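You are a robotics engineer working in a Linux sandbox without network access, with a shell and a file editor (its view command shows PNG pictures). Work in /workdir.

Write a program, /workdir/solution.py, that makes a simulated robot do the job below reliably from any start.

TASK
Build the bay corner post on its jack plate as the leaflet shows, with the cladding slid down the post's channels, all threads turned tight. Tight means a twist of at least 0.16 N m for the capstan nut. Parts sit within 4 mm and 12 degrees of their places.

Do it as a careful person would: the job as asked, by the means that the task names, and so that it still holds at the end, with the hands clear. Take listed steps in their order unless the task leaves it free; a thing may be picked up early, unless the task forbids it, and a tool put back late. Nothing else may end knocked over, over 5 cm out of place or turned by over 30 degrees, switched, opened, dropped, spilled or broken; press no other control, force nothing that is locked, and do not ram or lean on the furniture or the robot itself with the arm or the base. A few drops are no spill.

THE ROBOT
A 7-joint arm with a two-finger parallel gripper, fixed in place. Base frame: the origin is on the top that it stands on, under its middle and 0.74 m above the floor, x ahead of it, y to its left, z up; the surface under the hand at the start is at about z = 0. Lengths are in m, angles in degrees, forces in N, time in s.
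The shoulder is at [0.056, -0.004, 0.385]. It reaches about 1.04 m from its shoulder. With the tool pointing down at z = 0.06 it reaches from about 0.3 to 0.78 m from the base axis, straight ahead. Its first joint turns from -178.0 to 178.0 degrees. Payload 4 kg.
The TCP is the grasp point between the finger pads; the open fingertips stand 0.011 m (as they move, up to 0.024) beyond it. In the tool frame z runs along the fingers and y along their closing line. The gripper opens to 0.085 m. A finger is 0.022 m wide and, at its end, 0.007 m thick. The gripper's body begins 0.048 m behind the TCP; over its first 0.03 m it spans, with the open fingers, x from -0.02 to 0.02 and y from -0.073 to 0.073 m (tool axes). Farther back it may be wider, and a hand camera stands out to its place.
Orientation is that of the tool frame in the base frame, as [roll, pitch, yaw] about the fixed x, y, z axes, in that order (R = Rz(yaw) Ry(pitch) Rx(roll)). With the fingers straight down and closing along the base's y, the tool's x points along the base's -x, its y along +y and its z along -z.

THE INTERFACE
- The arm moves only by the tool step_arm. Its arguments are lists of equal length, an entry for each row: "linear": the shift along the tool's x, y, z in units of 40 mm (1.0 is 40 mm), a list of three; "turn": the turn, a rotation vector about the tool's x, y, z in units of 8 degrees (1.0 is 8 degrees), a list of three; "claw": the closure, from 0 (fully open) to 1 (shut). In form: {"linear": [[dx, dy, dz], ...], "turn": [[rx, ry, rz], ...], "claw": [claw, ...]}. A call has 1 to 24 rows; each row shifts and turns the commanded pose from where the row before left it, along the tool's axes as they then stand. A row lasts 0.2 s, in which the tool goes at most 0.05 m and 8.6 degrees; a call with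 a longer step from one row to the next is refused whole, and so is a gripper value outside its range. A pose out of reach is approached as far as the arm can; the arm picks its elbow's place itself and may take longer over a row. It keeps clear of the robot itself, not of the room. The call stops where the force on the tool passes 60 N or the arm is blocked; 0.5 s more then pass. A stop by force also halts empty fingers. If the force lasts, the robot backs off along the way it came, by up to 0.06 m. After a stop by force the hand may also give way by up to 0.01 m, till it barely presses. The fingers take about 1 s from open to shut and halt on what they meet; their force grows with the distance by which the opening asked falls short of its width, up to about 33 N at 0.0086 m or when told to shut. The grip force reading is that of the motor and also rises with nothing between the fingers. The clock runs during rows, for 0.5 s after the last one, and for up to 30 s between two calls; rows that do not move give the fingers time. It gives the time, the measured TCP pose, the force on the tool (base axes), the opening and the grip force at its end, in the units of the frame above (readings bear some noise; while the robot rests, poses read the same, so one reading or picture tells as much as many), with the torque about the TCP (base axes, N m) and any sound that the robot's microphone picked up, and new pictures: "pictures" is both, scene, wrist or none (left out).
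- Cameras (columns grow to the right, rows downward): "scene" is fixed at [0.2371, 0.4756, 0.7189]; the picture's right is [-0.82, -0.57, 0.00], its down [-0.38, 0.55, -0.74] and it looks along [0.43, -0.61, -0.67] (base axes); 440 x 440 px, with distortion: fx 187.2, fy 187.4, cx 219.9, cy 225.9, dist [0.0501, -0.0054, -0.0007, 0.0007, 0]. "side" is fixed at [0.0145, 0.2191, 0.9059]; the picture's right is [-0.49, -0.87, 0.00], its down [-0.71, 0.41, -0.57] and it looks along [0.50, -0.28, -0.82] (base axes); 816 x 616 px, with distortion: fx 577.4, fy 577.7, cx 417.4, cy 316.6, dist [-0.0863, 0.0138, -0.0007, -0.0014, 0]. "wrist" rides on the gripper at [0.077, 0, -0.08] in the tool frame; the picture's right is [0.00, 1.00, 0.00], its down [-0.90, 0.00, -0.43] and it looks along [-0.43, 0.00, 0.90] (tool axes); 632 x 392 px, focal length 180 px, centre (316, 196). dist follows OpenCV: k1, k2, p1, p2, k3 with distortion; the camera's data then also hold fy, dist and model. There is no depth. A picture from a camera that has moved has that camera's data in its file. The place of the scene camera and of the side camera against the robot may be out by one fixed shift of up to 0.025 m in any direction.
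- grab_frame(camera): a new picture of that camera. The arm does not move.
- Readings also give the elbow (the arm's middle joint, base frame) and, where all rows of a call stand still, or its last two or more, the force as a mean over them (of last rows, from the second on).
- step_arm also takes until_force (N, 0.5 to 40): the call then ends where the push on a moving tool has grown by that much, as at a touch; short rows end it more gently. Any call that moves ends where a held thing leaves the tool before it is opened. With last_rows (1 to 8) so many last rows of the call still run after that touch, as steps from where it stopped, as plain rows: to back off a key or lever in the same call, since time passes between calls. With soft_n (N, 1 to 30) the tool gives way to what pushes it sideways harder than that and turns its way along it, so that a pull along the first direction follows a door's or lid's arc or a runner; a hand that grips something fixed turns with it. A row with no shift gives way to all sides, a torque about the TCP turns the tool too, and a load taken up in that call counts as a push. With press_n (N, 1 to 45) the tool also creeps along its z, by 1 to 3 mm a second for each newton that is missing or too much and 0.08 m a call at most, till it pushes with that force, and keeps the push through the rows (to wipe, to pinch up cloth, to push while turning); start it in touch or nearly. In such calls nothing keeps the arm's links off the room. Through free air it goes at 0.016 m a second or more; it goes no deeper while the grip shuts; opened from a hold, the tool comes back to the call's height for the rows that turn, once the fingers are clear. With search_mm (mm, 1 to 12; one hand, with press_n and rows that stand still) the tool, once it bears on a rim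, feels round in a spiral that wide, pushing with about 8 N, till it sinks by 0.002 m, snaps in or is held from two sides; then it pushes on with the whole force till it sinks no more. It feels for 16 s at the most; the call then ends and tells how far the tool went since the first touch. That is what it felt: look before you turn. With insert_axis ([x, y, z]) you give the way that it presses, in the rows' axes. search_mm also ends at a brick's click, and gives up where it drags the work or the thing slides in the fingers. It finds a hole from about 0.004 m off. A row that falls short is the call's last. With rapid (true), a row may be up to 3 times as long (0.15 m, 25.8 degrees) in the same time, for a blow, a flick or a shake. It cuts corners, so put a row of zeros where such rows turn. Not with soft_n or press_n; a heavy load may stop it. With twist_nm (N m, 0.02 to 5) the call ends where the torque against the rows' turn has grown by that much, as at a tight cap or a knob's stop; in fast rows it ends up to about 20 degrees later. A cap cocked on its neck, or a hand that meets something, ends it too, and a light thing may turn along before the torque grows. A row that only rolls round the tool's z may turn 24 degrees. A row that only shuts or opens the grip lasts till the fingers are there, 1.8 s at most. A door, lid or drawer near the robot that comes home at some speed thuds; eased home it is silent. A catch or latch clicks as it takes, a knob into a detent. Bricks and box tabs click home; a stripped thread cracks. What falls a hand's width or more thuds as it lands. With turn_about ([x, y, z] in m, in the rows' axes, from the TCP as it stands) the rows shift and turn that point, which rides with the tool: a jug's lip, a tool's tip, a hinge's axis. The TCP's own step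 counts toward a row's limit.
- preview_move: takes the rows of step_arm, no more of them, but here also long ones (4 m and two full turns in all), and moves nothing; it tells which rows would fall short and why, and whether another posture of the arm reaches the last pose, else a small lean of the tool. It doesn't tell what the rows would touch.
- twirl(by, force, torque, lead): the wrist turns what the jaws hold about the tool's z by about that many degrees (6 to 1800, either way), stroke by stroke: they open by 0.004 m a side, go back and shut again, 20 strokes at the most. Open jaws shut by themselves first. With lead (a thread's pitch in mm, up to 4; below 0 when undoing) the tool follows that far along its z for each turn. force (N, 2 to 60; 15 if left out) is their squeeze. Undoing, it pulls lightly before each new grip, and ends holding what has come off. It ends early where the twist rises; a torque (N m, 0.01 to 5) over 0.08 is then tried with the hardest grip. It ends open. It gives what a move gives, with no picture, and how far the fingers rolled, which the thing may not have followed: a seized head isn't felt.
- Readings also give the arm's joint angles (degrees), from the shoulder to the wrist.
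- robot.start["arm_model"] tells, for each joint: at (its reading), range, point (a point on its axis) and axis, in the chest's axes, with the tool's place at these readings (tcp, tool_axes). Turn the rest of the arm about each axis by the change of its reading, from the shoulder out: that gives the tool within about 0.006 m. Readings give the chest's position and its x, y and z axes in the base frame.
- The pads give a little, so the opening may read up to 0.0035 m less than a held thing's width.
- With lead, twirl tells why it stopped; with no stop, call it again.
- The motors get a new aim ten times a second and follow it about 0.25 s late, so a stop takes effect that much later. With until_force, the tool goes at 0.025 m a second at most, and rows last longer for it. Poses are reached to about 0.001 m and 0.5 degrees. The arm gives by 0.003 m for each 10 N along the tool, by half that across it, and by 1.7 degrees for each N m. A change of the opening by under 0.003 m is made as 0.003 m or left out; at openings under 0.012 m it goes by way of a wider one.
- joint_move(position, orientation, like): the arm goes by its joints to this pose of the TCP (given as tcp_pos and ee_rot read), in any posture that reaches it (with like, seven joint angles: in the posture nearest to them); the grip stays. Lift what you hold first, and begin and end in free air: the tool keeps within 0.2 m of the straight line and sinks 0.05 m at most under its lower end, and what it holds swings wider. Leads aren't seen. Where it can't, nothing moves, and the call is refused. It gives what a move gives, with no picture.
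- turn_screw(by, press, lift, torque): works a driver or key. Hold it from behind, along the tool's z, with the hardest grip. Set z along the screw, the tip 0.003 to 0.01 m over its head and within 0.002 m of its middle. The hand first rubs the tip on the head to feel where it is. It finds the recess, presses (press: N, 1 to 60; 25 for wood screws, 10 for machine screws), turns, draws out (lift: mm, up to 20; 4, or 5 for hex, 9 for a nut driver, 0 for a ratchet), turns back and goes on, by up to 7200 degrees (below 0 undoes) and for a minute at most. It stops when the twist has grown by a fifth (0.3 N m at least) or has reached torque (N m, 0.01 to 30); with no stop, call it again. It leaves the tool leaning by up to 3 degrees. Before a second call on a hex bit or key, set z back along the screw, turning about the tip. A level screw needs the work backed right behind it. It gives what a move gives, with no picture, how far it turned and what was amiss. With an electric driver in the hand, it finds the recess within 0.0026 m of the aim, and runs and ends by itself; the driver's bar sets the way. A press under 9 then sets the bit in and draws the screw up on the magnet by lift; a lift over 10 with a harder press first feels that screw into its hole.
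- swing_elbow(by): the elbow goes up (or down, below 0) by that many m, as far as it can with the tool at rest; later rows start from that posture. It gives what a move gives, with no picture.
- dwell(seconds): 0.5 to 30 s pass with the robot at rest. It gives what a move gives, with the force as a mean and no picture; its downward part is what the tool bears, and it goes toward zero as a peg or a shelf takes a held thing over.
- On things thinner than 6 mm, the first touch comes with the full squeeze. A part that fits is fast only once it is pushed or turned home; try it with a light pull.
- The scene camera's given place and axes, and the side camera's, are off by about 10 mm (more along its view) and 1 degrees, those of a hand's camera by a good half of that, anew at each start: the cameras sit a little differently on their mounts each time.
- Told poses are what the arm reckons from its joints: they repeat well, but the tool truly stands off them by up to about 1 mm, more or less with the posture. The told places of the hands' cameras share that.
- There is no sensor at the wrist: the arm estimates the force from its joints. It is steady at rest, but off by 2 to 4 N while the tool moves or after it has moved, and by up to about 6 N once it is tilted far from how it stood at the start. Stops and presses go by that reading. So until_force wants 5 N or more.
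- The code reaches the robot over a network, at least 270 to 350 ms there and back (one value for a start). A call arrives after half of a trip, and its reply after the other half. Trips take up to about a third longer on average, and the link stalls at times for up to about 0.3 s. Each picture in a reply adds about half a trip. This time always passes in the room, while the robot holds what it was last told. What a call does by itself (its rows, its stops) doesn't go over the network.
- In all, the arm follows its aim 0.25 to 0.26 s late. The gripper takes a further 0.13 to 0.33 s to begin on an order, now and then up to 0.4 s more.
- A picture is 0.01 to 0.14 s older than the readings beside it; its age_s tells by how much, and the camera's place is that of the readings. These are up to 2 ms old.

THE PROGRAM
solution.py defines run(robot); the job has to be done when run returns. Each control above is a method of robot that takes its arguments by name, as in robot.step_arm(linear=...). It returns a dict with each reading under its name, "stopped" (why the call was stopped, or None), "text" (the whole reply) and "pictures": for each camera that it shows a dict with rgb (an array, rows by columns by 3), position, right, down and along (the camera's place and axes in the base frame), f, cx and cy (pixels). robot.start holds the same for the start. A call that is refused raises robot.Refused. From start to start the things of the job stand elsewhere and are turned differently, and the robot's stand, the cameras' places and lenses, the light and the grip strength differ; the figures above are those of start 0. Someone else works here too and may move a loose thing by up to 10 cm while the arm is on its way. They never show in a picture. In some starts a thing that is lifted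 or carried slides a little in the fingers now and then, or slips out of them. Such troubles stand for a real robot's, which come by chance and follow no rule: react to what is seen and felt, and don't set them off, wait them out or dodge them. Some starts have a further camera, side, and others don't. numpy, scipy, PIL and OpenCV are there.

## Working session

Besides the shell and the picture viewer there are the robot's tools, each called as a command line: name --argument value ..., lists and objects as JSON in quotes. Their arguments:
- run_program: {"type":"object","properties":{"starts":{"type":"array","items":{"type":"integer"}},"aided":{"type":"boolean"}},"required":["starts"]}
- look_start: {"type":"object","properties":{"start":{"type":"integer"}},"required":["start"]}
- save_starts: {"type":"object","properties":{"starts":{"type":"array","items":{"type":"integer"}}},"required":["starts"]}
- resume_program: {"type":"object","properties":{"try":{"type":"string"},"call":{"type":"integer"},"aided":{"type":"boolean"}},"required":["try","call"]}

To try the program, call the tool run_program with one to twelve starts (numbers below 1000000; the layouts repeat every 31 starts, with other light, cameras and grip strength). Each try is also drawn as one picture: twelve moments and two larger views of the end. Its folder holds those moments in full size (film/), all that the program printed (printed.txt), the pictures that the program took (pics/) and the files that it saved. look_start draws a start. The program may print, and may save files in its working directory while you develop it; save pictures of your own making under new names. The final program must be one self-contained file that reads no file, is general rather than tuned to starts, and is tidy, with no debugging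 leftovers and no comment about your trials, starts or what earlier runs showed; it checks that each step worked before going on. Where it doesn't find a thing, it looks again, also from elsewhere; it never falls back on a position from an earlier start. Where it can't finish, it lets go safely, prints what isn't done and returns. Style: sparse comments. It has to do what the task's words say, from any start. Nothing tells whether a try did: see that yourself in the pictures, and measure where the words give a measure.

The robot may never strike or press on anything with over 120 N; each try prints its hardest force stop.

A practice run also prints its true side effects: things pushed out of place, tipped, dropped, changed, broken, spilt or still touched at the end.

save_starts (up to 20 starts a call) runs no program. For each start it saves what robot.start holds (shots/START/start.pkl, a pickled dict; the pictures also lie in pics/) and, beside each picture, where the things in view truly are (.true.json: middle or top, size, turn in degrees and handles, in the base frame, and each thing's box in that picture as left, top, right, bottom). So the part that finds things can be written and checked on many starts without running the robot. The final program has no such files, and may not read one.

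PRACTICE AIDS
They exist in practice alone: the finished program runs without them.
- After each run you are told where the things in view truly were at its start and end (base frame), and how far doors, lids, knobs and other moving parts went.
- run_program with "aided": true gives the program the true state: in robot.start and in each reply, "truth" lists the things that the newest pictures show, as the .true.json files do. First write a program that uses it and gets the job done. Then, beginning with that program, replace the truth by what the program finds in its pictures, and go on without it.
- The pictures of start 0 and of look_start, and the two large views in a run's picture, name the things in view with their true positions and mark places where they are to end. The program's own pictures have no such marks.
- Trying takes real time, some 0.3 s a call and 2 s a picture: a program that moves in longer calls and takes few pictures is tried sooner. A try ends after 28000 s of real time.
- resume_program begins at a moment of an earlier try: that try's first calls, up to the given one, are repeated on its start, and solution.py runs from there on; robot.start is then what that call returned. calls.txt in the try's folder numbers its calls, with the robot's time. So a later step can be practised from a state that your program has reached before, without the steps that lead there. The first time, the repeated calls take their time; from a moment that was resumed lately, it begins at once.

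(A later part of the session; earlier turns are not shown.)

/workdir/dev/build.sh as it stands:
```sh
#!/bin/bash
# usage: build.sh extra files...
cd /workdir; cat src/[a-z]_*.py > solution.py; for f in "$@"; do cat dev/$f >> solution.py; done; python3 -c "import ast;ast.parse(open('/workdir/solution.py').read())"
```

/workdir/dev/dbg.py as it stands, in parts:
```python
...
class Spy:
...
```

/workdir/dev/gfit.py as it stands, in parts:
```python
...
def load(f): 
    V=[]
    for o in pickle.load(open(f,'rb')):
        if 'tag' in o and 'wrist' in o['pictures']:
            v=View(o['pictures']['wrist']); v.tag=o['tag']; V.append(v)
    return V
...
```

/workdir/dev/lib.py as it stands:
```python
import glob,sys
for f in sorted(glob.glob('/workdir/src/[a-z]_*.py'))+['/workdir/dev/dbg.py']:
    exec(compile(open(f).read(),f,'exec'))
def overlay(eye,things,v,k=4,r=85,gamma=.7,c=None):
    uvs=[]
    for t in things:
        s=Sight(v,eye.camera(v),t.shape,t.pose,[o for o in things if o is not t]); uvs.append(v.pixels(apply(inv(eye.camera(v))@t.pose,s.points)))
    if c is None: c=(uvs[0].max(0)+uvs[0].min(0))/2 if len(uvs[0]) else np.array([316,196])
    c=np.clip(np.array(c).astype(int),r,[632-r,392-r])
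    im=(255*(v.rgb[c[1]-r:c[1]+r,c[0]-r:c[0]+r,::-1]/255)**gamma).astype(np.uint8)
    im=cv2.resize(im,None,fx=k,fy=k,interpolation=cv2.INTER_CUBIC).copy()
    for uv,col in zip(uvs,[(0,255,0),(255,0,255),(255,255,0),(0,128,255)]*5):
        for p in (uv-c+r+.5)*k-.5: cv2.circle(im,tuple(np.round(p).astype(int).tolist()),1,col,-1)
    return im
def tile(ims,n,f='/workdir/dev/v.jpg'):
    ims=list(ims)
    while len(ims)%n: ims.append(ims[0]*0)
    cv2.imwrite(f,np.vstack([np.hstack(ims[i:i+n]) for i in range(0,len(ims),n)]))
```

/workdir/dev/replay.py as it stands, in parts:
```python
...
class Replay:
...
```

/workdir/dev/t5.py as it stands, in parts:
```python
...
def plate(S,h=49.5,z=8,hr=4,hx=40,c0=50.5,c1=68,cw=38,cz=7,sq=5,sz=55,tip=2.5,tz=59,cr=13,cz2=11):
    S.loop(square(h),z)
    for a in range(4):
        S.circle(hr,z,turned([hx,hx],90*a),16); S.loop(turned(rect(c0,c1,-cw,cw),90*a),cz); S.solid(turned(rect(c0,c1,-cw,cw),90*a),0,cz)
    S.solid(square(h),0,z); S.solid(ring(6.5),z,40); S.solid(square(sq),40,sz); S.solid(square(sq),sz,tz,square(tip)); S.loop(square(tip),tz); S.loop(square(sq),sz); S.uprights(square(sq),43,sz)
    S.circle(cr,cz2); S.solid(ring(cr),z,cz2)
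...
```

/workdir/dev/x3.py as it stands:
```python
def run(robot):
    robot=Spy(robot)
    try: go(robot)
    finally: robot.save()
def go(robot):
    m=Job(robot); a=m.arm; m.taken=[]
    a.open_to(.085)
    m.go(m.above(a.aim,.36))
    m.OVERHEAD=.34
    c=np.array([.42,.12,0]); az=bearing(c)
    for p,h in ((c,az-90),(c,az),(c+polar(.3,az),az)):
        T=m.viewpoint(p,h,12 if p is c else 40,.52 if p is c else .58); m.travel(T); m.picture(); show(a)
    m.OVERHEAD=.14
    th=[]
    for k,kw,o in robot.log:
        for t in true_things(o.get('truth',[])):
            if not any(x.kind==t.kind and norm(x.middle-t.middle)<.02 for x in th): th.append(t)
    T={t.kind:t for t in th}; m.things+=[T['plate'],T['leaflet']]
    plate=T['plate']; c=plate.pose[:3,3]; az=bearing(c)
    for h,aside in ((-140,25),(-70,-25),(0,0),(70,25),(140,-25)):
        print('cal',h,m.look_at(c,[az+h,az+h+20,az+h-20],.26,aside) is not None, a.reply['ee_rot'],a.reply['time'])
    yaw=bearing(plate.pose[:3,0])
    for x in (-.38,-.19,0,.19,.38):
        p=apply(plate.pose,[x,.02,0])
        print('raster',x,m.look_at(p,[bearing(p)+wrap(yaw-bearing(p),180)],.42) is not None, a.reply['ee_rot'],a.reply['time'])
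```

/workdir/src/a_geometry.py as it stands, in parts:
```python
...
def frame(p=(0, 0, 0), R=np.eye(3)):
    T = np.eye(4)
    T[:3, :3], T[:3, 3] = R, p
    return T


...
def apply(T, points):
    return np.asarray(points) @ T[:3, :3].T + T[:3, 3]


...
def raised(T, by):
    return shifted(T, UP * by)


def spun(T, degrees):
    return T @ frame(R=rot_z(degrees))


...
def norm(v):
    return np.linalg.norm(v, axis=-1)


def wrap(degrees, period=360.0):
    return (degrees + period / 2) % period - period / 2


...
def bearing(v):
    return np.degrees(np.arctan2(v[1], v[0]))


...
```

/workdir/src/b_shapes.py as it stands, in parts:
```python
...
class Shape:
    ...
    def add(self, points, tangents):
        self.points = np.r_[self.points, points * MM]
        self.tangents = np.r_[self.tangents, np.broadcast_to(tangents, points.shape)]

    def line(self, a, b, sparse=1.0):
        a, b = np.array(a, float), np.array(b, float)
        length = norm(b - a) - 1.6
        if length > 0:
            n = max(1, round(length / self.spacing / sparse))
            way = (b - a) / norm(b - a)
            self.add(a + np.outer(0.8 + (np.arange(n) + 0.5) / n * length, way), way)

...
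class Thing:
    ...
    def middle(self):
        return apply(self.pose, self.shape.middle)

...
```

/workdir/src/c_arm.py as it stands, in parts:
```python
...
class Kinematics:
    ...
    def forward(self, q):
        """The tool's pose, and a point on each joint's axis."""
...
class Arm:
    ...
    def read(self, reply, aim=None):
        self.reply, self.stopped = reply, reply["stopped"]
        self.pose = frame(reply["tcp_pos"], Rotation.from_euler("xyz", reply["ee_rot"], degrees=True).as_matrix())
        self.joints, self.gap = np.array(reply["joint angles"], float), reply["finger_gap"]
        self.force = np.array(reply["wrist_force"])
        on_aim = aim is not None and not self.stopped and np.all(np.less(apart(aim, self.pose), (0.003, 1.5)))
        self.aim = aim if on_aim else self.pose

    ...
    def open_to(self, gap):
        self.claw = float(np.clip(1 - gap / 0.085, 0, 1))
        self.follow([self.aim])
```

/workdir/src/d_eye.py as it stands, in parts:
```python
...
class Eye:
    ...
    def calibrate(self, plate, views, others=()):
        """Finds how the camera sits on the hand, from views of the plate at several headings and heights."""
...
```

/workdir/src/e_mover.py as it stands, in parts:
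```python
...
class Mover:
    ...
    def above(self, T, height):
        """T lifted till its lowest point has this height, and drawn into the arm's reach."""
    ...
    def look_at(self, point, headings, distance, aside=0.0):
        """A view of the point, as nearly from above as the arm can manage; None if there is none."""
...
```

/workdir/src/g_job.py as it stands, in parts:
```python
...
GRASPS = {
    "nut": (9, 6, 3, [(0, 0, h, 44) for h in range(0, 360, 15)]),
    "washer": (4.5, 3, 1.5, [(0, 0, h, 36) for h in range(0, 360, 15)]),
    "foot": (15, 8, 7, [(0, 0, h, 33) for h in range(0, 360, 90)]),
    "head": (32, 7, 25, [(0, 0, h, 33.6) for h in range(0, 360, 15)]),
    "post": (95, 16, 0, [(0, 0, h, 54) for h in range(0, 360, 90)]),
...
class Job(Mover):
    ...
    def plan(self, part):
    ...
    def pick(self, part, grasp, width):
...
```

View /workdir/dev/v.jpg

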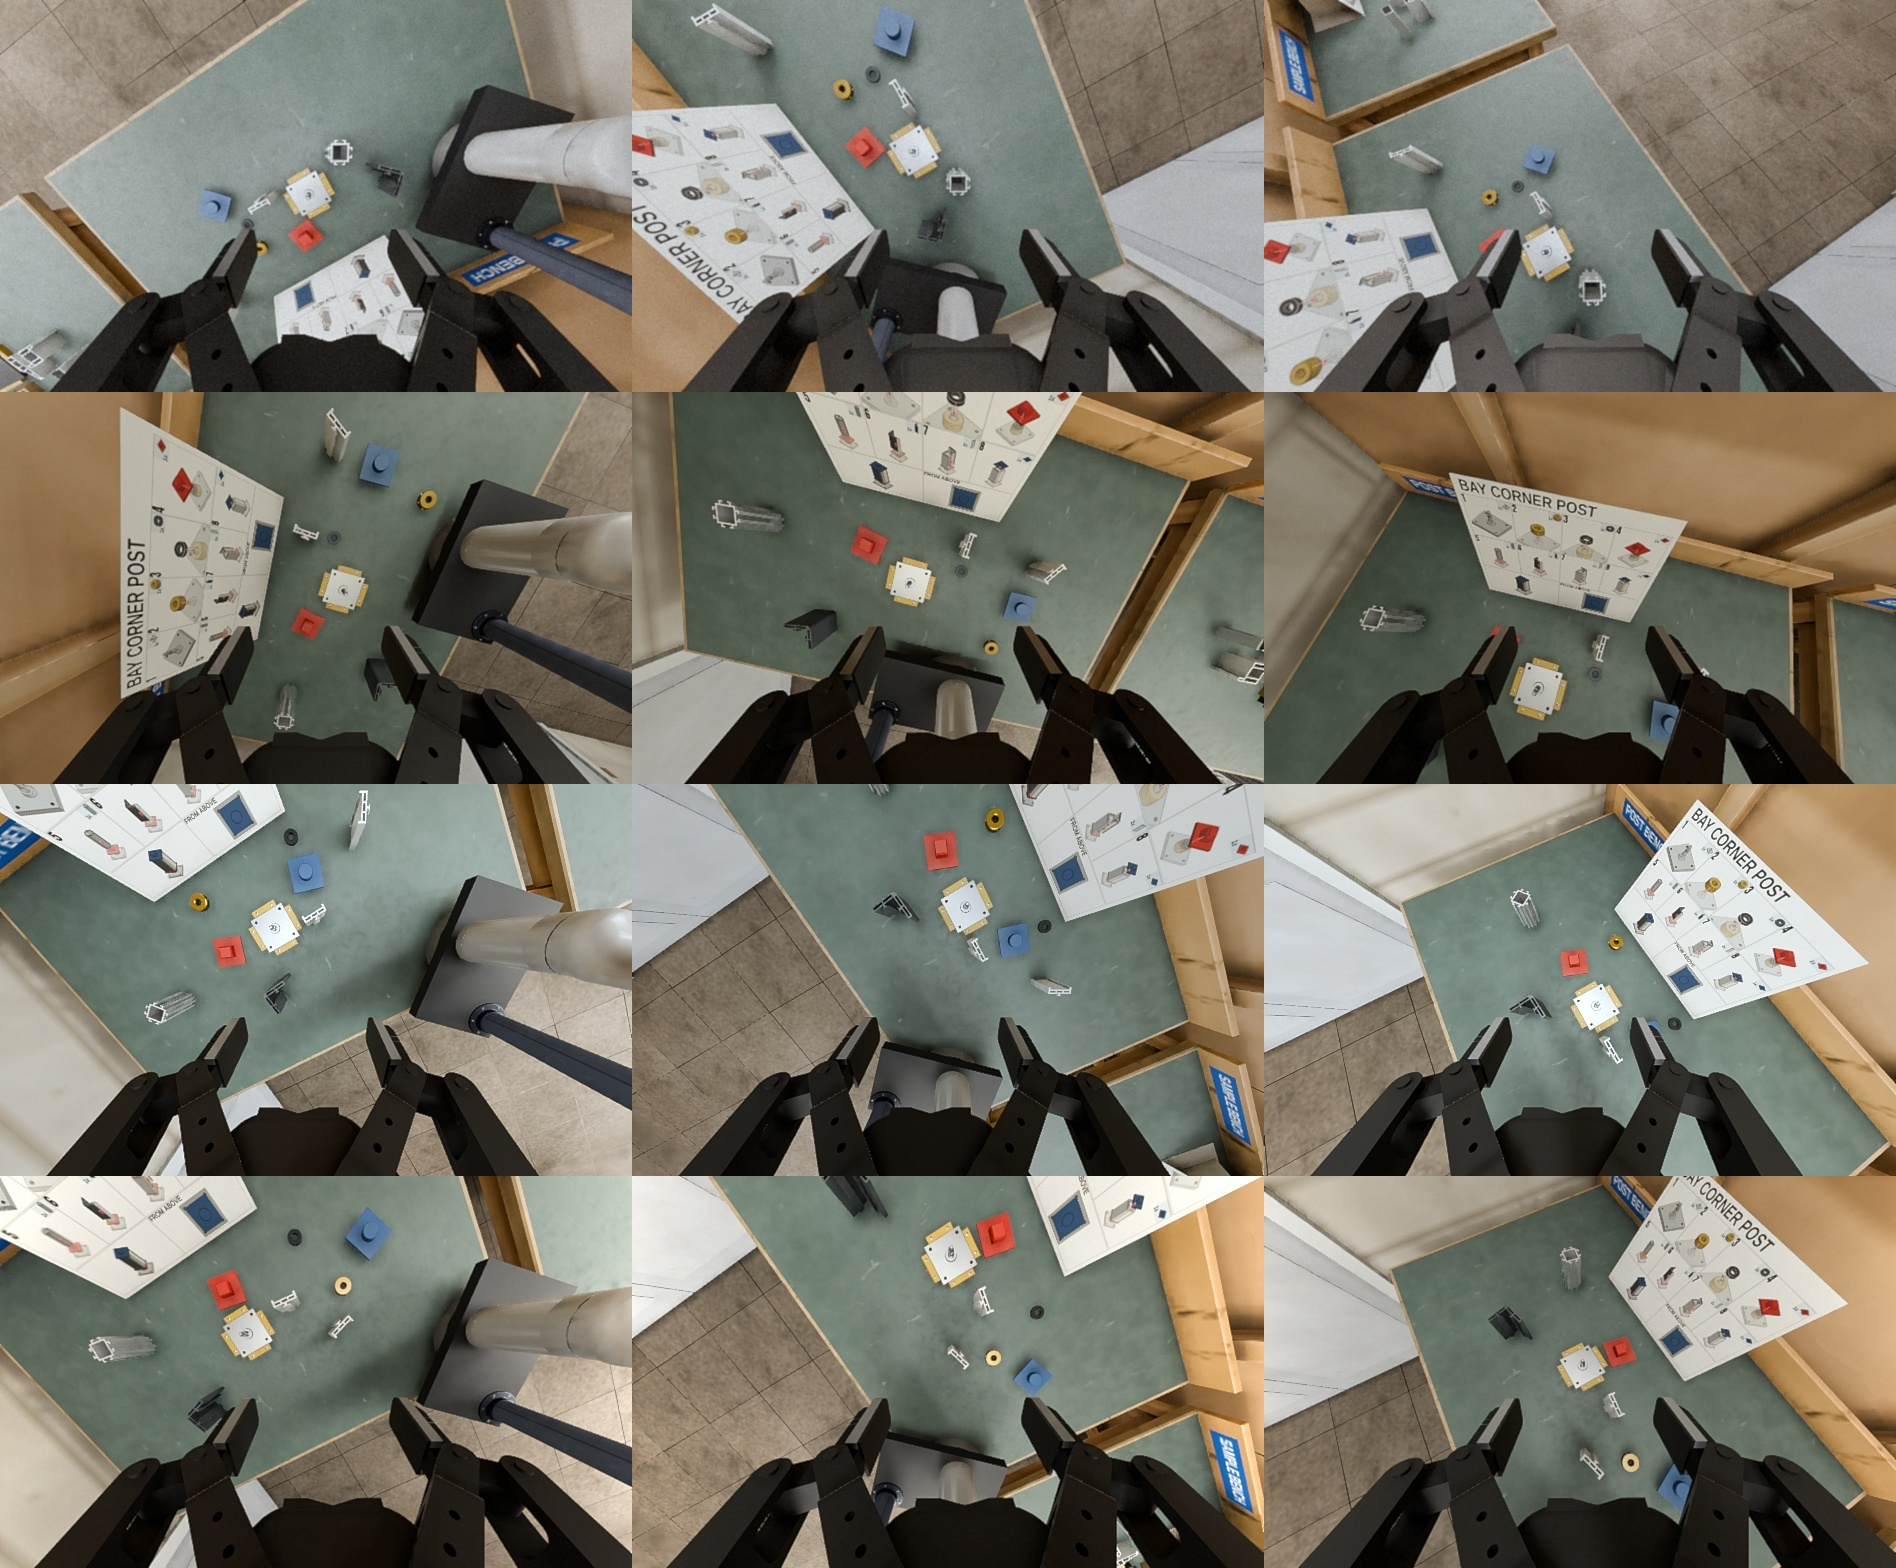

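```bash
cd /workdir; cat >> dev/dbg.py <<'E'

def quiet():
    import sys
    sys.stdout=open('dbg.txt','w',buffering=1)
E
python3 - <<'E'
p='/workdir/dev/x3.py'; s=open(p).read()
s=s.replace("    robot=Spy(robot)\n","    robot=Spy(robot); quiet()\n")
s=s.replace("T={t.kind:t for t in th}; m.things+=[T['plate'],T['leaflet']]","T={t.kind:t for t in th}; m.things+=[T['plate'],T.get('leaflet') or Thing('leaflet',T['plate'].pose@frame([0,.225,0]))]")
s=s.replace("    for h,aside in","    V=[]\n    for h,aside in").replace("print('cal',h,m.look_at(c,[az+h,az+h+20,az+h-20],.26,aside) is not None, a.reply['ee_rot'],a.reply['time'])","V.append(m.look_at(c,[az+h,az+h+20,az+h-20],.26,aside))")
s+='''    m.plate=plate; m.eye.calibrate(plate,[v for v in V if v])
    parts=[t for t in th if t.kind in GRASPS]; m.things+=parts
    m.seats=lambda p:[spun(frame([.5,0,.05]),t) for t in range(0,360,90)]
    for p in sorted(parts,key=lambda t:-t.middle[2]):
        try:
            g,w,_=m.plan(p); m.pick(p,g,w); ok=a.line(raised(a.aim,.11),.03); print('DROP',p.kind,'slipped' if not ok else 'opened',robot.n)
        except Trouble as e: print(e)
        m.held=None; a.open_to(.085); a.line(m.above(a.aim,.2)); 
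        robot.grab_frame(camera='wrist')
        m.things.remove(p)
    print('RASTER',robot.n)
    for x in (-.38,-.19,0,.19,.38):
        p=apply(plate.pose,[x,.02,0])
        m.look_at(p,[bearing(p)+wrap(yaw-bearing(p),180)],.36)
'''
open(p,'w').write(s)
E
dev/build.sh dbg.py x3.py
```

```text
(no output)
```

run_program --starts '[12,13,14,15,17,18,19,20,21,22,28,29]' --aided true

```text
start 12: the program ran to its end; ended at 248 s after 139 calls; force stops 0; side effects: none; picture: runs/013_start12/film.png
truly, at the start (base frame, m): thrust washer middle [0.7, 0.008, 0.004], turned 127.0 degrees; post foot middle [0.393, 0.348, 0.015], turned 48.0 degrees; corner post middle [0.057, 0.32, 0.055], turned -45.0 degrees; frame adaptor middle [0.517, 0.154, 0.055], turned -121.0 degrees; frame adaptor middle [0.708, 0.461, 0.055], turned -176.0 degrees; corner cover middle [0.16, 0.188, 0.055], turned -46.0 degrees; post head middle [0.719, 0.265, 0.02], turned -161.0 degrees; capstan nut middle [0.505, 0.265, 0.009], turned -175.0 degrees; leaflet middle [0.368, 0.537, 0.133], turned 2.0 degrees; jack plate middle [0.4, 0.21, 0.03], turned 0.0 degrees
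truly, at the end (base frame, m): thrust washer middle [0.696, 0.003, 0.004], turned 176.0 degrees; post foot middle [0.391, 0.35, 0.015], turned 50.0 degrees; corner post middle [0.057, 0.321, 0.055], turned -42.0 degrees; frame adaptor middle [0.485, 0.096, 0.011], turned -119.0 degrees; frame adaptor middle [0.716, 0.372, 0.011], turned 162.0 degrees; corner cover middle [0.16, 0.188, 0.055], turned -46.0 degrees; post head middle [0.738, 0.22, 0.02], turned -151.0 degrees; capstan nut middle [0.504, 0.265, 0.009], turned -171.0 degrees; jack plate middle [0.4, 0.21, 0.03], turned 0.0 degrees

start 13: the program ran to its end; ended at 289 s after 164 calls; force stops 0; side effects: none; picture: runs/013_start13/film.png
truly, at the start (base frame, m): thrust washer middle [0.661, -0.146, 0.004], turned 104.0 degrees; post foot middle [0.232, 0.272, 0.015], turned -56.0 degrees; corner post middle [0.047, 0.34, 0.055], turned -174.0 degrees; frame adaptor middle [0.325, 0.062, 0.055], turned -21.0 degrees; frame adaptor middle [0.465, 0.136, 0.055], turned -37.0 degrees; corner cover middle [0.375, 0.311, 0.055], turned -149.0 degrees; post head middle [0.489, -0.12, 0.02], turned -166.0 degrees; capstan nut middle [0.515, 0.077, 0.009], turned 66.0 degrees
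truly, at the end (base frame, m): thrust washer middle [0.661, -0.145, 0.004], turned 100.0 degrees; post foot middle [0.323, 0.316, 0.015], turned -41.0 degrees; corner post middle [0.046, 0.34, 0.055], turned -176.0 degrees; frame adaptor middle [0.396, 0.032, 0.011], turned 157.0 degrees; frame adaptor middle [0.469, 0.133, 0.055], turned -41.0 degrees; corner cover middle [0.361, 0.238, 0.037], turned 136.0 degrees; post head middle [0.488, -0.119, 0.02], turned -170.0 degrees; capstan nut middle [0.525, 0.106, 0.009], turned 69.0 degrees; jack plate middle [0.29, 0.148, 0.03], turned -45.0 degrees

start 14: the program ran to its end; ended at 278 s after 158 calls; force stops 0; side effects: none; picture: runs/013_start14/film.png
truly, at the start (base frame, m): thrust washer middle [0.661, -0.309, 0.004], turned -151.0 degrees; post foot middle [0.397, -0.125, 0.015], turned 91.0 degrees; corner post middle [0.521, -0.086, 0.055], turned 175.0 degrees; frame adaptor middle [0.789, -0.338, 0.055], turned 142.0 degrees; frame adaptor middle [0.699, -0.237, 0.055], turned -35.0 degrees; corner cover middle [0.676, -0.129, 0.055], turned -129.0 degrees; post head middle [0.49, -0.416, 0.02], turned -133.0 degrees; capstan nut middle [0.454, -0.27, 0.009], turned 138.0 degrees
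truly, at the end (base frame, m): thrust washer middle [0.661, -0.309, 0.004], turned -151.0 degrees; post foot middle [0.397, -0.123, 0.015], turned 92.0 degrees; corner post middle [0.53, 0.01, 0.027], turned 173.0 degrees; frame adaptor middle [0.752, -0.439, 0.011], turned -31.0 degrees; frame adaptor middle [0.7, -0.237, 0.055], turned -36.0 degrees; corner cover middle [0.628, -0.195, 0.043], turned -135.0 degrees; post head middle [0.49, -0.417, 0.02], turned -133.0 degrees; capstan nut middle [0.454, -0.27, 0.009], turned 126.0 degrees; jack plate middle [0.572, -0.205, 0.03], turned -45.0 degrees

start 15: the program ran to its end; ended at 273 s after 154 calls; force stops 0; side effects: none; picture: runs/013_start15/film.png
truly, at the start (base frame, m): thrust washer middle [0.393, -0.029, 0.004], turned 112.0 degrees; post foot middle [0.467, 0.092, 0.015], turned 29.0 degrees; corner post middle [0.305, 0.541, 0.055], turned 30.0 degrees; frame adaptor middle [0.324, 0.066, 0.055], turned 53.0 degrees; frame adaptor middle [0.531, -0.125, 0.055], turned -133.0 degrees; corner cover middle [0.337, 0.422, 0.055], turned -167.0 degrees; post head middle [0.317, -0.207, 0.02], turned -3.0 degrees; capstan nut middle [0.215, -0.038, 0.009], turned -176.0 degrees
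truly, at the end (base frame, m): thrust washer middle [0.394, -0.034, 0.004], turned 125.0 degrees; post foot middle [0.466, 0.095, 0.015], turned 31.0 degrees; corner post middle [0.305, 0.541, 0.055], turned 30.0 degrees; frame adaptor middle [0.324, 0.067, 0.055], turned 53.0 degrees; frame adaptor middle [0.455, -0.027, 0.011], turned -148.0 degrees; corner cover middle [0.242, 0.405, 0.032], turned 169.0 degrees; post head middle [0.317, -0.206, 0.02], turned -8.0 degrees; capstan nut middle [0.214, -0.044, 0.009], turned 159.0 degrees; jack plate middle [0.31, 0.2, 0.03], turned -90.0 degrees

start 17: the program ran to its end; ended at 281 s after 148 calls; force stops 0; side effects: none; picture: runs/013_start17/film.png
truly, at the start (base frame, m): thrust washer middle [0.41, 0.08, 0.004], turned 89.0 degrees; post foot middle [0.877, 0.297, 0.015], turned -105.0 degrees; corner post middle [0.777, 0.1, 0.055], turned -78.0 degrees; frame adaptor middle [0.547, -0.121, 0.055], turned -45.0 degrees; frame adaptor middle [0.579, 0.047, 0.055], turned 73.0 degrees; corner cover middle [0.698, 0.034, 0.055], turned 140.0 degrees; post head middle [0.273, -0.172, 0.02], turned 10.0 degrees; capstan nut middle [0.469, 0.041, 0.009], turned -29.0 degrees
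truly, at the end (base frame, m): thrust washer middle [0.412, 0.088, 0.004], turned -94.0 degrees; post foot middle [0.878, 0.301, 0.015], turned -111.0 degrees; corner post middle [0.727, 0.02, 0.027], turned -12.0 degrees; frame adaptor middle [0.578, -0.155, 0.011], turned -47.0 degrees; frame adaptor middle [0.496, 0.083, 0.011], turned 59.0 degrees; corner cover middle [0.687, 0.033, 0.055], turned 125.0 degrees; post head middle [0.27, -0.17, 0.02], turned 10.0 degrees; capstan nut middle [0.464, 0.034, 0.009], turned -32.0 degrees

start 18: the program ran to its end; ended at 298 s after 157 calls; force stops 0; side effects: none; picture: runs/013_start18/film.png
truly, at the start (base frame, m): thrust washer middle [0.51, 0.168, 0.004], turned 87.0 degrees; post foot middle [0.368, 0.377, 0.015], turned -136.0 degrees; corner post middle [0.261, 0.656, 0.055], turned -48.0 degrees; frame adaptor middle [0.399, 0.215, 0.055], turned 20.0 degrees; frame adaptor middle [0.451, -0.133, 0.055], turned -26.0 degrees; corner cover middle [0.227, 0.513, 0.055], turned -44.0 degrees; post head middle [0.328, -0.166, 0.02], turned 18.0 degrees; capstan nut middle [0.179, 0.064, 0.009], turned 61.0 degrees; jack plate middle [0.31, 0.2, 0.03], turned -90.0 degrees; leaflet middle [0.666, 0.169, 0.133], turned -88.0 degrees
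truly, at the end (base frame, m): thrust washer middle [0.467, 0.189, 0.004], turned 32.0 degrees; post foot middle [0.367, 0.379, 0.015], turned -137.0 degrees; corner post middle [0.26, 0.657, 0.055], turned -49.0 degrees; frame adaptor middle [0.399, 0.216, 0.055], turned 20.0 degrees; frame adaptor middle [0.451, -0.133, 0.055], turned -27.0 degrees; corner cover middle [0.275, 0.444, 0.032], turned -66.0 degrees; post head middle [0.329, -0.166, 0.02], turned 19.0 degrees; capstan nut middle [0.182, 0.107, 0.009], turned 61.0 degrees; jack plate middle [0.31, 0.2, 0.03], turned -90.0 degrees

start 19: the program ran to its end; ended at 267 s after 136 calls; force stops 0; side effects: none; picture: runs/013_start19/film.png
truly, at the start (base frame, m): thrust washer middle [0.497, 0.167, 0.004], turned 51.0 degrees; post foot middle [0.18, 0.175, 0.015], turned -45.0 degrees; corner post middle [0.191, 0.504, 0.055], turned 5.0 degrees; frame adaptor middle [0.48, 0.366, 0.055], turned 115.0 degrees; frame adaptor middle [0.633, 0.304, 0.055], turned -160.0 degrees; corner cover middle [0.316, 0.294, 0.055], turned -27.0 degrees; post head middle [0.699, 0.115, 0.02], turned -31.0 degrees; capstan nut middle [0.886, 0.34, 0.009], turned 106.0 degrees; jack plate middle [0.45, 0.26, 0.03], turned 0.0 degrees; leaflet middle [0.527, 0.579, 0.133], turned -13.0 degrees
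truly, at the end (base frame, m):

start 20: the program ran to its end; ended at 254 s after 145 calls; force stops 0; side effects: none; picture: runs/013_start20/film.png
truly, at the start (base frame, m): thrust washer middle [0.262, 0.188, 0.004], turned -173.0 degrees; post foot middle [0.709, 0.404, 0.015], turned -60.0 degrees; corner post middle [0.604, 0.471, 0.055], turned 56.0 degrees; frame adaptor middle [0.439, 0.198, 0.055], turned -123.0 degrees; frame adaptor middle [0.28, 0.344, 0.055], turned -108.0 degrees; corner cover middle [0.572, 0.175, 0.055], turned 171.0 degrees; post head middle [0.302, -0.131, 0.02], turned -167.0 degrees; capstan nut middle [0.504, 0.112, 0.009], turned 84.0 degrees; leaflet middle [0.796, 0.116, 0.133], turned -132.0 degrees; jack plate middle [0.502, 0.276, 0.03], turned -135.0 degrees
truly, at the end (base frame, m): thrust washer middle [0.253, 0.192, 0.004], turned -168.0 degrees; post foot middle [0.712, 0.397, 0.015], turned -60.0 degrees; corner post middle [0.604, 0.471, 0.055], turned 57.0 degrees; frame adaptor middle [0.333, 0.177, 0.011], turned 16.0 degrees; frame adaptor middle [0.28, 0.343, 0.055], turned -108.0 degrees; corner cover middle [0.472, 0.172, 0.032], turned 88.0 degrees; post head middle [0.301, -0.131, 0.02], turned -172.0 degrees; capstan nut middle [0.455, 0.132, 0.016], turned 12.0 degrees

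start 21: the program ran to its end; ended at 270 s after 164 calls; force stops 0; side effects: none; picture: runs/013_start21/film.png
truly, at the start (base frame, m): thrust washer middle [0.497, -0.054, 0.004], turned -15.0 degrees; post foot middle [0.706, 0.368, 0.015], turned -76.0 degrees; corner post middle [0.707, 0.216, 0.055], turned 47.0 degrees; frame adaptor middle [0.229, -0.203, 0.055], turned -41.0 degrees; frame adaptor middle [0.436, 0.04, 0.055], turned 143.0 degrees; corner cover middle [0.657, 0.061, 0.055], turned 128.0 degrees; post head middle [0.318, -0.049, 0.02], turned -53.0 degrees; capstan nut middle [0.426, -0.148, 0.009], turned -157.0 degrees
truly, at the end (base frame, m): thrust washer middle [0.497, -0.053, 0.004], turned -13.0 degrees; post foot middle [0.706, 0.369, 0.015], turned -75.0 degrees; corner post middle [0.708, 0.215, 0.055], turned 49.0 degrees; frame adaptor middle [0.229, -0.203, 0.055], turned -41.0 degrees; frame adaptor middle [0.4, 0.114, 0.011], turned -158.0 degrees; corner cover middle [0.584, 0.029, 0.037], turned 69.0 degrees; post head middle [0.318, -0.048, 0.02], turned -54.0 degrees; capstan nut middle [0.423, -0.147, 0.009], turned -155.0 degrees

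start 22: the program crashed; ended at 70 s after 23 calls; force stops 0; side effects: none; picture: runs/013_start22/film.png
truly, at the start (base frame, m): thrust washer middle [0.575, 0.098, 0.004], turned 44.0 degrees; post foot middle [0.347, 0.335, 0.015], turned -58.0 degrees; corner post middle [0.19, 0.422, 0.055], turned 118.0 degrees; frame adaptor middle [0.65, 0.292, 0.055], turned 86.0 degrees; frame adaptor middle [0.543, 0.462, 0.055], turned -79.0 degrees; corner cover middle [0.182, 0.246, 0.055], turned -162.0 degrees; post head middle [0.64, 0.495, 0.02], turned -93.0 degrees; capstan nut middle [0.464, 0.156, 0.009], turned 55.0 degrees; jack plate middle [0.5, 0.31, 0.03], turned 0.0 degrees
truly, at the end (base frame, m): thrust washer middle [0.575, 0.098, 0.004], turned 44.0 degrees; post foot middle [0.347, 0.335, 0.015], turned -58.0 degrees; corner post middle [0.19, 0.422, 0.055], turned 118.0 degrees; frame adaptor middle [0.65, 0.292, 0.055], turned 86.0 degrees; frame adaptor middle [0.543, 0.462, 0.055], turned -79.0 degrees; corner cover middle [0.182, 0.246, 0.055], turned -162.0 degrees; post head middle [0.64, 0.495, 0.02], turned -93.0 degrees; capstan nut middle [0.464, 0.156, 0.009], turned 55.0 degrees; leaflet middle [0.523, 0.658, 0.133], turned 1.0 degrees; jack plate middle [0.5, 0.31, 0.03], turned 0.0 degrees
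Traceback (most recent call last):
  File "solution.py", line 962, in run
    try: go(robot)
         ~~^^^^^^^
  File "solution.py", line 985, in go
    print('raster',x,m.look_at(p,[bearing(p)+wrap(yaw-bearing(p),180)],.42) is not None, a.reply['ee_rot'],a.reply['time'])
                     ~~~~~~~~~^^^^^^^^^^^^^^^^^^^^^^^^^^^^^^^^^^^^^^^^^^^^^
  File "solution.py", line 736, in look_at
    self.travel(T)
    ~~~~~~~~~~~^^^
  File "solution.py", line 708, in travel
    arm.swing(B, qb)
    ~~~~~~~~~^^^^^^^
  File "solution.py", line 454, in swing
    self.read(self.robot.joint_move(position=T[:3, 3].tolist(), orientation=angles.tolist(), like=q.tolist()), T)
              ~~~~~~~~~~~~~~~~~~~~~^^^^^^^^^^^^^^^^^^^^^^^^^^^^^^^^^^^^^^^^^^^^^^^^^^^^^^^^^^^^^^^^^^^^^^^^^^
  File "solution.py", line 938, in f
    o=getattr(s.r,k)(**kw); s.n+=1; s.log.append((k,kw,o))
Refused: it found no way there; nothing moved

start 28: the program crashed; ended at 50 s after 20 calls; force stops 0; side effects: none; picture: runs/013_start28/film.png
truly, at the start (base frame, m): thrust washer middle [0.444, 0.203, 0.004], turned -84.0 degrees; post foot middle [0.388, 0.473, 0.015], turned -130.0 degrees; corner post middle [0.108, 0.307, 0.055], turned 159.0 degrees; frame adaptor middle [0.596, 0.378, 0.055], turned 122.0 degrees; frame adaptor middle [0.719, 0.491, 0.055], turned 50.0 degrees; corner cover middle [0.16, 0.434, 0.055], turned -174.0 degrees; post head middle [0.72, 0.264, 0.02], turned 13.0 degrees; capstan nut middle [0.512, 0.365, 0.009], turned 85.0 degrees
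truly, at the end (base frame, m): thrust washer middle [0.444, 0.203, 0.004], turned -84.0 degrees; post foot middle [0.388, 0.473, 0.015], turned -130.0 degrees; corner post middle [0.108, 0.307, 0.055], turned 159.0 degrees; frame adaptor middle [0.596, 0.378, 0.055], turned 122.0 degrees; frame adaptor middle [0.719, 0.491, 0.055], turned 50.0 degrees; corner cover middle [0.16, 0.434, 0.055], turned -174.0 degrees; post head middle [0.72, 0.264, 0.02], turned 13.0 degrees; capstan nut middle [0.512, 0.365, 0.009], turned 85.0 degrees; jack plate middle [0.4, 0.31, 0.03], turned 0.0 degrees; leaflet middle [0.361, 0.655, 0.133], turned 3.0 degrees
Traceback (most recent call last):
  File "solution.py", line 962, in run
    try: go(robot)
         ~~^^^^^^^
  File "solution.py", line 985, in go
    print('raster',x,m.look_at(p,[bearing(p)+wrap(yaw-bearing(p),180)],.42) is not None, a.reply['ee_rot'],a.reply['time'])
                     ~~~~~~~~~^^^^^^^^^^^^^^^^^^^^^^^^^^^^^^^^^^^^^^^^^^^^^
  File "solution.py", line 736, in look_at
    self.travel(T)
    ~~~~~~~~~~~^^^
  File "solution.py", line 708, in travel
    arm.swing(B, qb)
    ~~~~~~~~~^^^^^^^
  File "solution.py", line 454, in swing
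    self.read(self.robot.joint_move(position=T[:3, 3].tolist(), orientation=angles.tolist(), like=q.tolist()), T)
              ~~~~~~~~~~~~~~~~~~~~~^^^^^^^^^^^^^^^^^^^^^^^^^^^^^^^^^^^^^^^^^^^^^^^^^^^^^^^^^^^^^^^^^^^^^^^^^^
  File "solution.py", line 938, in f
    o=getattr(s.r,k)(**kw); s.n+=1; s.log.append((k,kw,o))
Refused: it found no way there; nothing moved

start 29: the program ran to its end; ended at 265 s after 154 calls; force stops 0; side effects: none; picture: runs/013_start29/film.png
truly, at the start (base frame, m): thrust washer middle [0.649, -0.226, 0.004], turned 125.0 degrees; post foot middle [0.179, 0.115, 0.015], turned -70.0 degrees; corner post middle [0.305, 0.241, 0.055], turned 4.0 degrees; frame adaptor middle [0.602, 0.053, 0.055], turned 132.0 degrees; frame adaptor middle [0.716, -0.04, 0.055], turned -139.0 degrees; corner cover middle [0.463, 0.157, 0.055], turned 23.0 degrees; post head middle [0.497, -0.082, 0.02], turned -85.0 degrees; capstan nut middle [0.617, -0.141, 0.009], turned -56.0 degrees
truly, at the end (base frame, m): thrust washer middle [0.645, -0.237, 0.004], turned -126.0 degrees; post foot middle [0.174, 0.109, 0.015], turned -69.0 degrees; corner post middle [0.299, 0.248, 0.055], turned 5.0 degrees; frame adaptor middle [0.567, 0.087, 0.011], turned -47.0 degrees; frame adaptor middle [0.724, -0.041, 0.055], turned -134.0 degrees; corner cover middle [0.444, 0.254, 0.032], turned 153.0 degrees; post head middle [0.483, -0.034, 0.02], turned -108.0 degrees; capstan nut middle [0.618, -0.141, 0.009], turned -57.0 degrees; jack plate middle [0.361, 0.078, 0.03], turned -45.0 degrees
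```

```bash
cd /workdir/runs; for d in 013*; do echo $d $(grep -E "^DROP|^the |^no " $d/dbg.txt | sed 's/DROP //; s/ opened [0-9]*//' | tr '\n' ','); done; cd ../dev; cat > t12.py <<'E'
from lib import *
for s in (22,28):
    L=pickle.load(open(f'runs/013_start{s}/log.pkl','rb'))
    print([ (k,o.get('joint angles'),o.get('tcp_pos'),o.get('ee_rot')) for k,kw,o in L[-3:] if k!='grab_frame'])
ims=[]
for s in (13,14,15,17,20,21):
    L=pickle.load(open(f'runs/013_start{s}/log.pkl','rb'))
    ims+=[o['pictures']['wrist']['rgb'][:300,66:566,::-1] for k,kw,o in L if k=='grab_frame'][-4:-1]
tile(ims,3)
E
python3 t12.py
```

```text
013_start12 post,adaptor,adaptor,no way to take the cover,head,foot,nut,washer,
013_start13 post,adaptor,adaptor,cover,head,foot,nut,washer,
013_start14 adaptor,cover,adaptor,post slipped 91,head,foot,nut,the arm was stopped: stopped in row 5: the arm was blocked (hand on something outside); the commanded pose is now the measured one,
013_start15 post,adaptor,cover,adaptor,head,foot,nut,washer,
013_start17 post,adaptor,the cover has moved,adaptor,head,foot,the nut is not between the fingers,washer,
013_start18 post,adaptor,adaptor,cover,head,foot,nut,washer,
013_start19 post,adaptor,adaptor,cover slipped 76,head,no way to take the foot,nut,washer,
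013_start20 post,cover,the adaptor has moved,adaptor,head,foot,nut,the washer has moved,
013_start21 post,adaptor,adaptor,cover,head,foot,nut,washer,
013_start22
013_start28
013_start29 post slipped 39,adaptor,adaptor,cover,head,foot,nut,washer,
[('joint_move', [34.3, 69.3, -1.6, 34.4, -6.9, 85.3, 137.9], [0.5691, 0.4089, 0.1578], [179.9, -12.2, 171.8]), ('joint_move', [65.8, 39.3, -1.5, 74.1, 3.8, 72.2, 16.2], [0.2806, 0.4764, 0.2778], [179.1, 6.1, 84.5])]
[('joint_move', [37.2, 42.4, 1.0, 97.1, -21.5, 45.4, 124.2], [0.3934, 0.3455, 0.1571], [178.0, -14.6, 145.1]), ('joint_move', [41.2, 56.2, -0.9, 64.1, -8.3, 68.8, 139.4], [0.4581, 0.4158, 0.1578], [-179.9, -12.2, 177.5])]
```

View /workdir/dev/v.jpg

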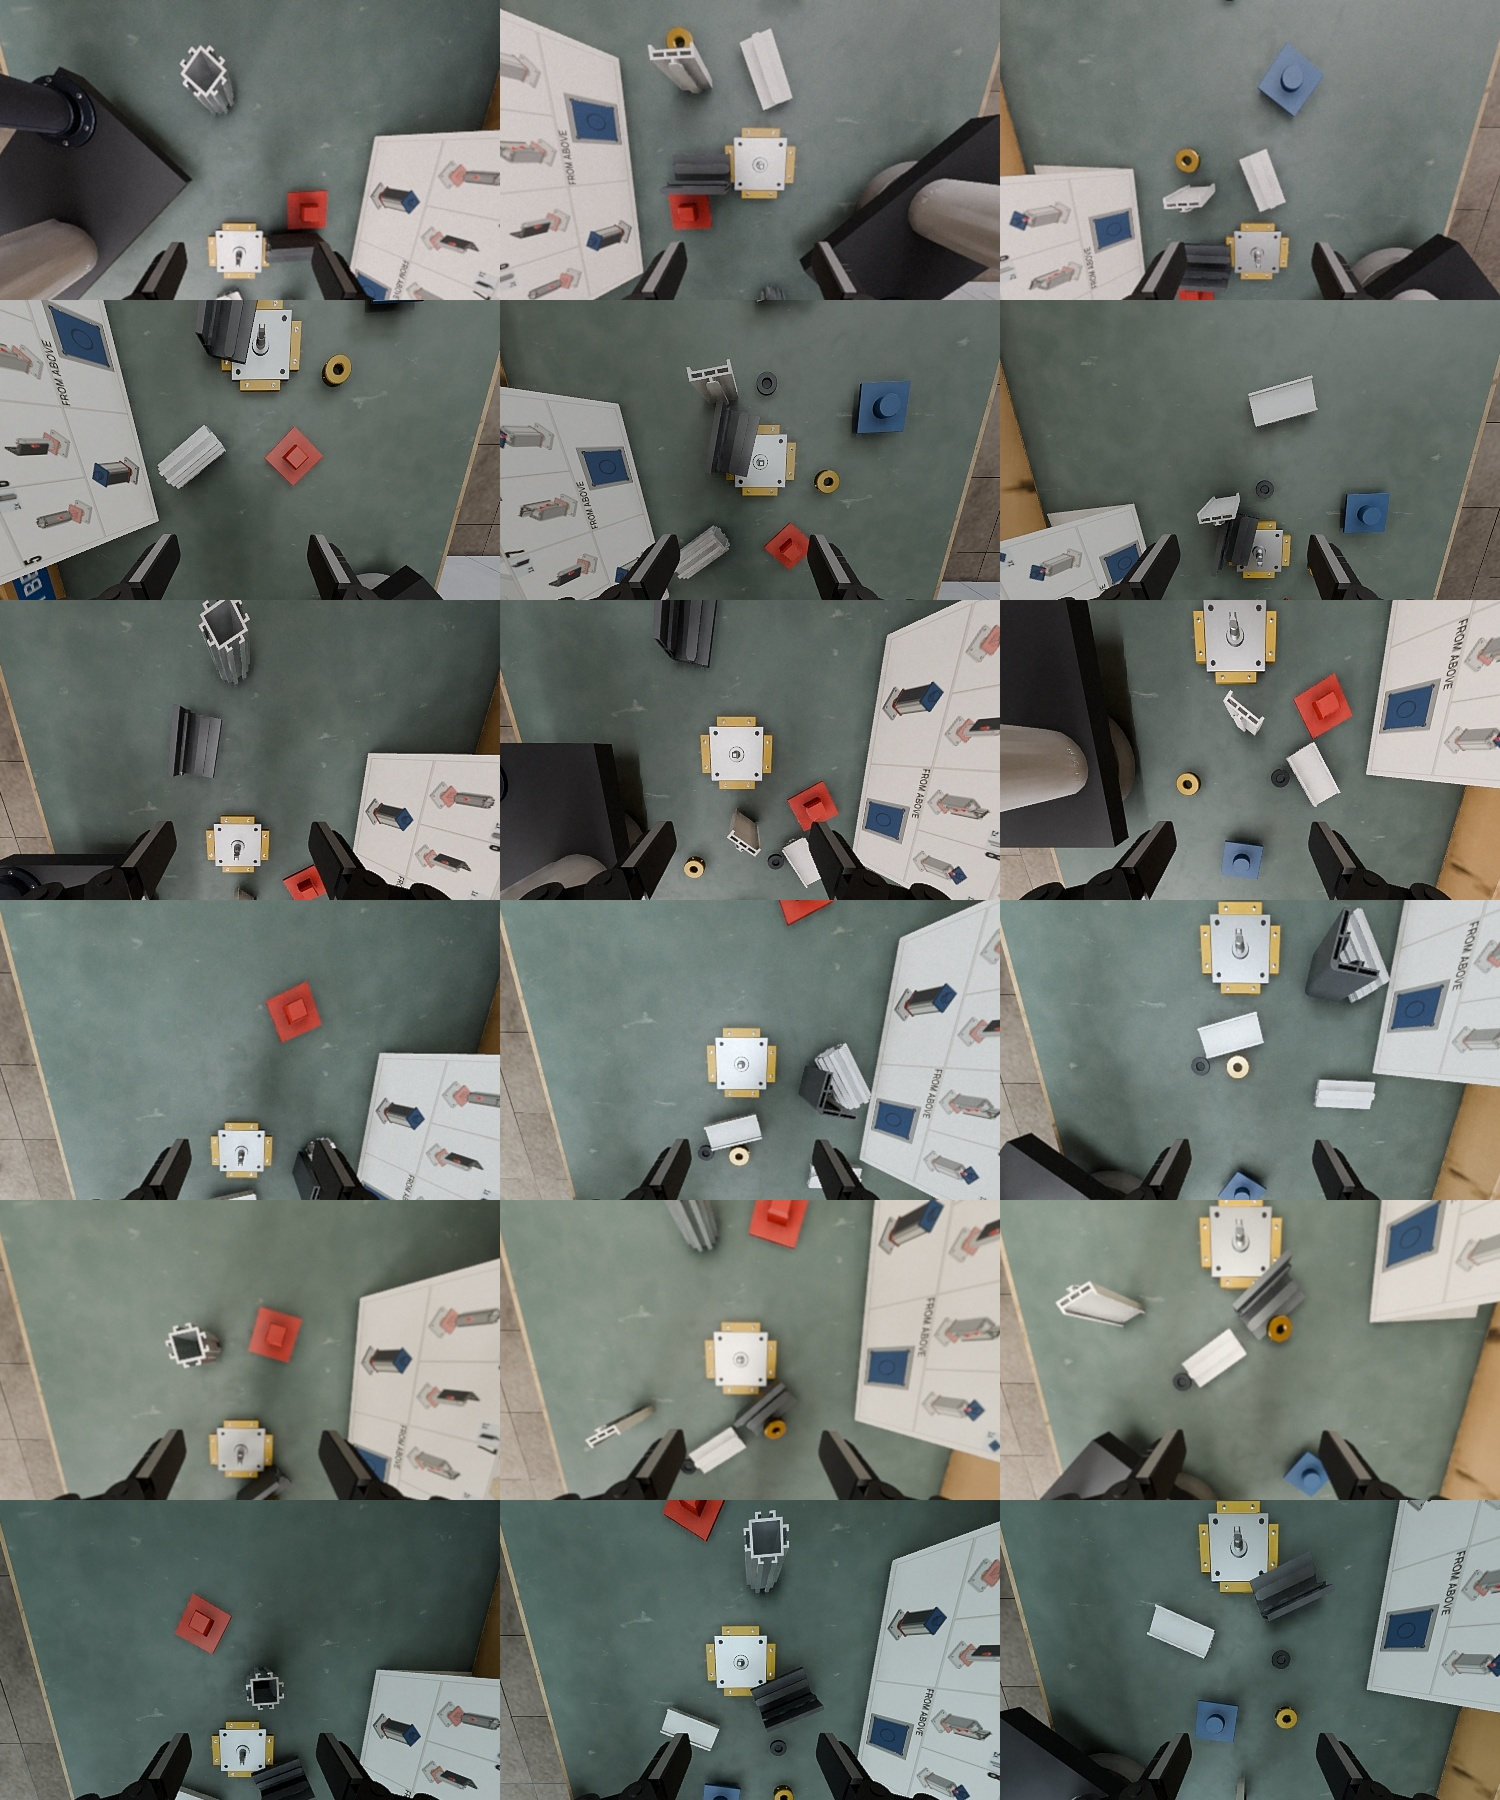

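```bash
cd /workdir/dev; python3 - <<'E'
p='/workdir/dev/dbg.py'; s=open(p).read()
s=s.replace('''            o=getattr(s.r,k)(**kw); s.n+=1; s.log.append((k,kw,o))
''','''            s.n+=1
            try: o=getattr(s.r,k)(**kw)
            except s.Refused as e: s.log.append((k,kw,str(e))); print('REFUSED',k,kw,e); raise
            s.log.append((k,kw,o))
''')
open(p,'w').write(s)
E
cat > t12.py <<'E'
from lib import *
import replay as R
for s in (22,28):
    d=f'/workdir/runs/013_start{s}'; log=pickle.load(open(d+'/log.pkl','rb'))
    class RR(R.Replay):
        def __getattr__(s,k):
            f=R.Replay.__getattr__(s,k)
            def g(**kw):
                if s.i+1>=len(s.log): print(k,{a:np.round(b,2) for a,b in kw.items()},file=sys.stderr)
                return f(**kw)
            return g
    old=R.Replay; 
    ns={}; exec(open(d+'/solution.py').read(),ns); ns['Spy'].save=lambda s:None; ns['quiet']=lambda:None; ns['print']=lambda *a:None
    try: ns['run'](RR(log,999))
    except R.Halt: pass
    print([log[0][2]['pictures'][c]['position'] for c in log[0][2]['pictures']])
print(log[0][2]['arm_model']['range'])
E
python3 t12.py
```

```text
[array([ 0.4 , -0.47,  0.72]), array([0.41, 0.25, 0.39]), array([ 1.25, -0.52,  1.37])]
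[array([0.23, 0.63, 0.71]), array([ 0.47, -0.11,  0.38]), array([ 1.  , -0.04,  0.73])]
[[-175.0, 175.0], [-126.0, 126.0], [-175.0, 175.0], [2.0, 145.0], [-175.0, 175.0], [-117.0, 117.0], [-175.0, 175.0]]joint_move {'position': array([0.08, 0.33, 0.32]), 'orientation': array([180., -12.,   0.]), 'like': array([  98.05,    9.61,   -0.  ,  113.55,   13.85,   59.3 , -105.4 ])}
joint_move {'position': array([0.05, 0.33, 0.33]), 'orientation': array([180.,   0.,   0.]), 'like': array([ 92.4 ,   8.58,  -0.  , 113.06,  -0.  ,  58.36, -92.4 ])}
```

```bash
cd /workdir/dev; cat > t13.py <<'E'
from lib import *
rows=[]
for f in sorted(glob.glob('runs/01[23]*/log.pkl')):
    L=pickle.load(open(f,'rb')); K=Kinematics(L[0][2])
    for k,kw,o in L:
        if isinstance(o,dict) and 'joint angles' in o:
            q=np.array(o['joint angles']); T,P=K.forward(q)
            limb=np.r_[np.linspace(P[1],P[3],10),np.linspace(P[3],P[5],10),np.linspace(P[5],T[:3,3],10)]
            d=norm(limb[:,:2]-[-.06,.16]); rows.append((round(d.min(),3),f[5:16],k,limb[d.argmin()].round(2),q,T[:3,3].round(2)))
rows.sort(key=lambda r:r[0])
seen=set()
for r in rows:
    key=(r[1],round(r[0],2))
    if key not in seen and len(seen)<12: seen.add(key); print(*r)
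for q in ([98.05,9.61,0,113.55,13.85,59.3,-105.4],[92.4,8.58,0,113.06,0,58.36,-92.4]):
    T,P=K.forward(np.array(q)); limb=np.r_[np.linspace(P[1],P[3],10),np.linspace(P[3],P[5],10),np.linspace(P[5],T[:3,3],10)]
    d=norm(limb[:,:2]-[-.06,.16]); print(d.min(),limb[d.argmin()])
L=pickle.load(open('runs/013_start28/log.pkl','rb')); tile([L[0][2]['pictures']['side']['rgb'][...,::-1],cv2.resize(L[0][2]['pictures']['scene']['rgb'][...,::-1],(616,616))],2)
E
python3 t13.py
```

```text
0.121 013_start13 step_arm [0.06 0.16 0.67] [ 91.5  29.5  -0.6 125.4   0.5  25.2   3.4] [0.05 0.34 0.16]
0.127 013_start12 step_arm [0.07 0.17 0.61] [ 89.7  37.9  -1.1 130.7   3.6  11.5  41.6] [0.06 0.32 0.1 ]
0.138 013_start19 joint_move [0.08 0.16 0.7 ] [ 80.4   8.1  -5.6 127.2   1.5  44.5 -87. ] [0.08 0.28 0.27]
0.139 013_start13 step_arm [0.08 0.18 0.75] [ 84.3  22.5  -9.9 122.    6.3  35.9  -3.1] [0.05 0.34 0.21]
0.149 013_start12 joint_move [0.09 0.14 0.69] [ 72.4  -3.4  -6.1 127.7  13.9  54.  -86.5] [0.17 0.23 0.32]
0.149 013_start13 joint_move [0.09 0.13 0.78] [ 80.9  18.4  -0.3 115.  -14.6  40.4  64.5] [0.07 0.4  0.27]
0.161 013_start12 joint_move [0.09 0.23 0.26] [ 65.3   5.9  -3.4 133.9 -15.   45.5 -57.5] [0.09 0.23 0.26]
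0.163 013_start19 joint_move [0.1  0.12 0.52] [75.1 43.9 -0.4 89.6  0.6 46.2 19.1] [0.19 0.5  0.16]
0.168 013_start18 step_arm [0.1  0.12 0.44] [ 72.4  67.3  -1.2  41.1   1.   71.6 -31.7] [0.26 0.66 0.14]
0.168 013_start19 joint_move [0.1  0.11 0.75] [ 73.5   4.7   2.9 119.2  13.4  52.9 -78.5] [0.22 0.28 0.33]
0.17 013_start29 joint_move [0.1  0.11 0.76] [  71.5    8.1    0.9  115.5   12.3   62.3 -121.7] [0.21 0.26 0.32]
0.173 012_start0/ joint_move [0.1  0.1  0.76] [  69.6    7.3    0.8  116.4   12.2   61.7 -119.9] [0.22 0.25 0.32]
0.09961300409326132 [0.04 0.19 0.72]
0.11689444477973335 [0.05 0.18 0.73]
```

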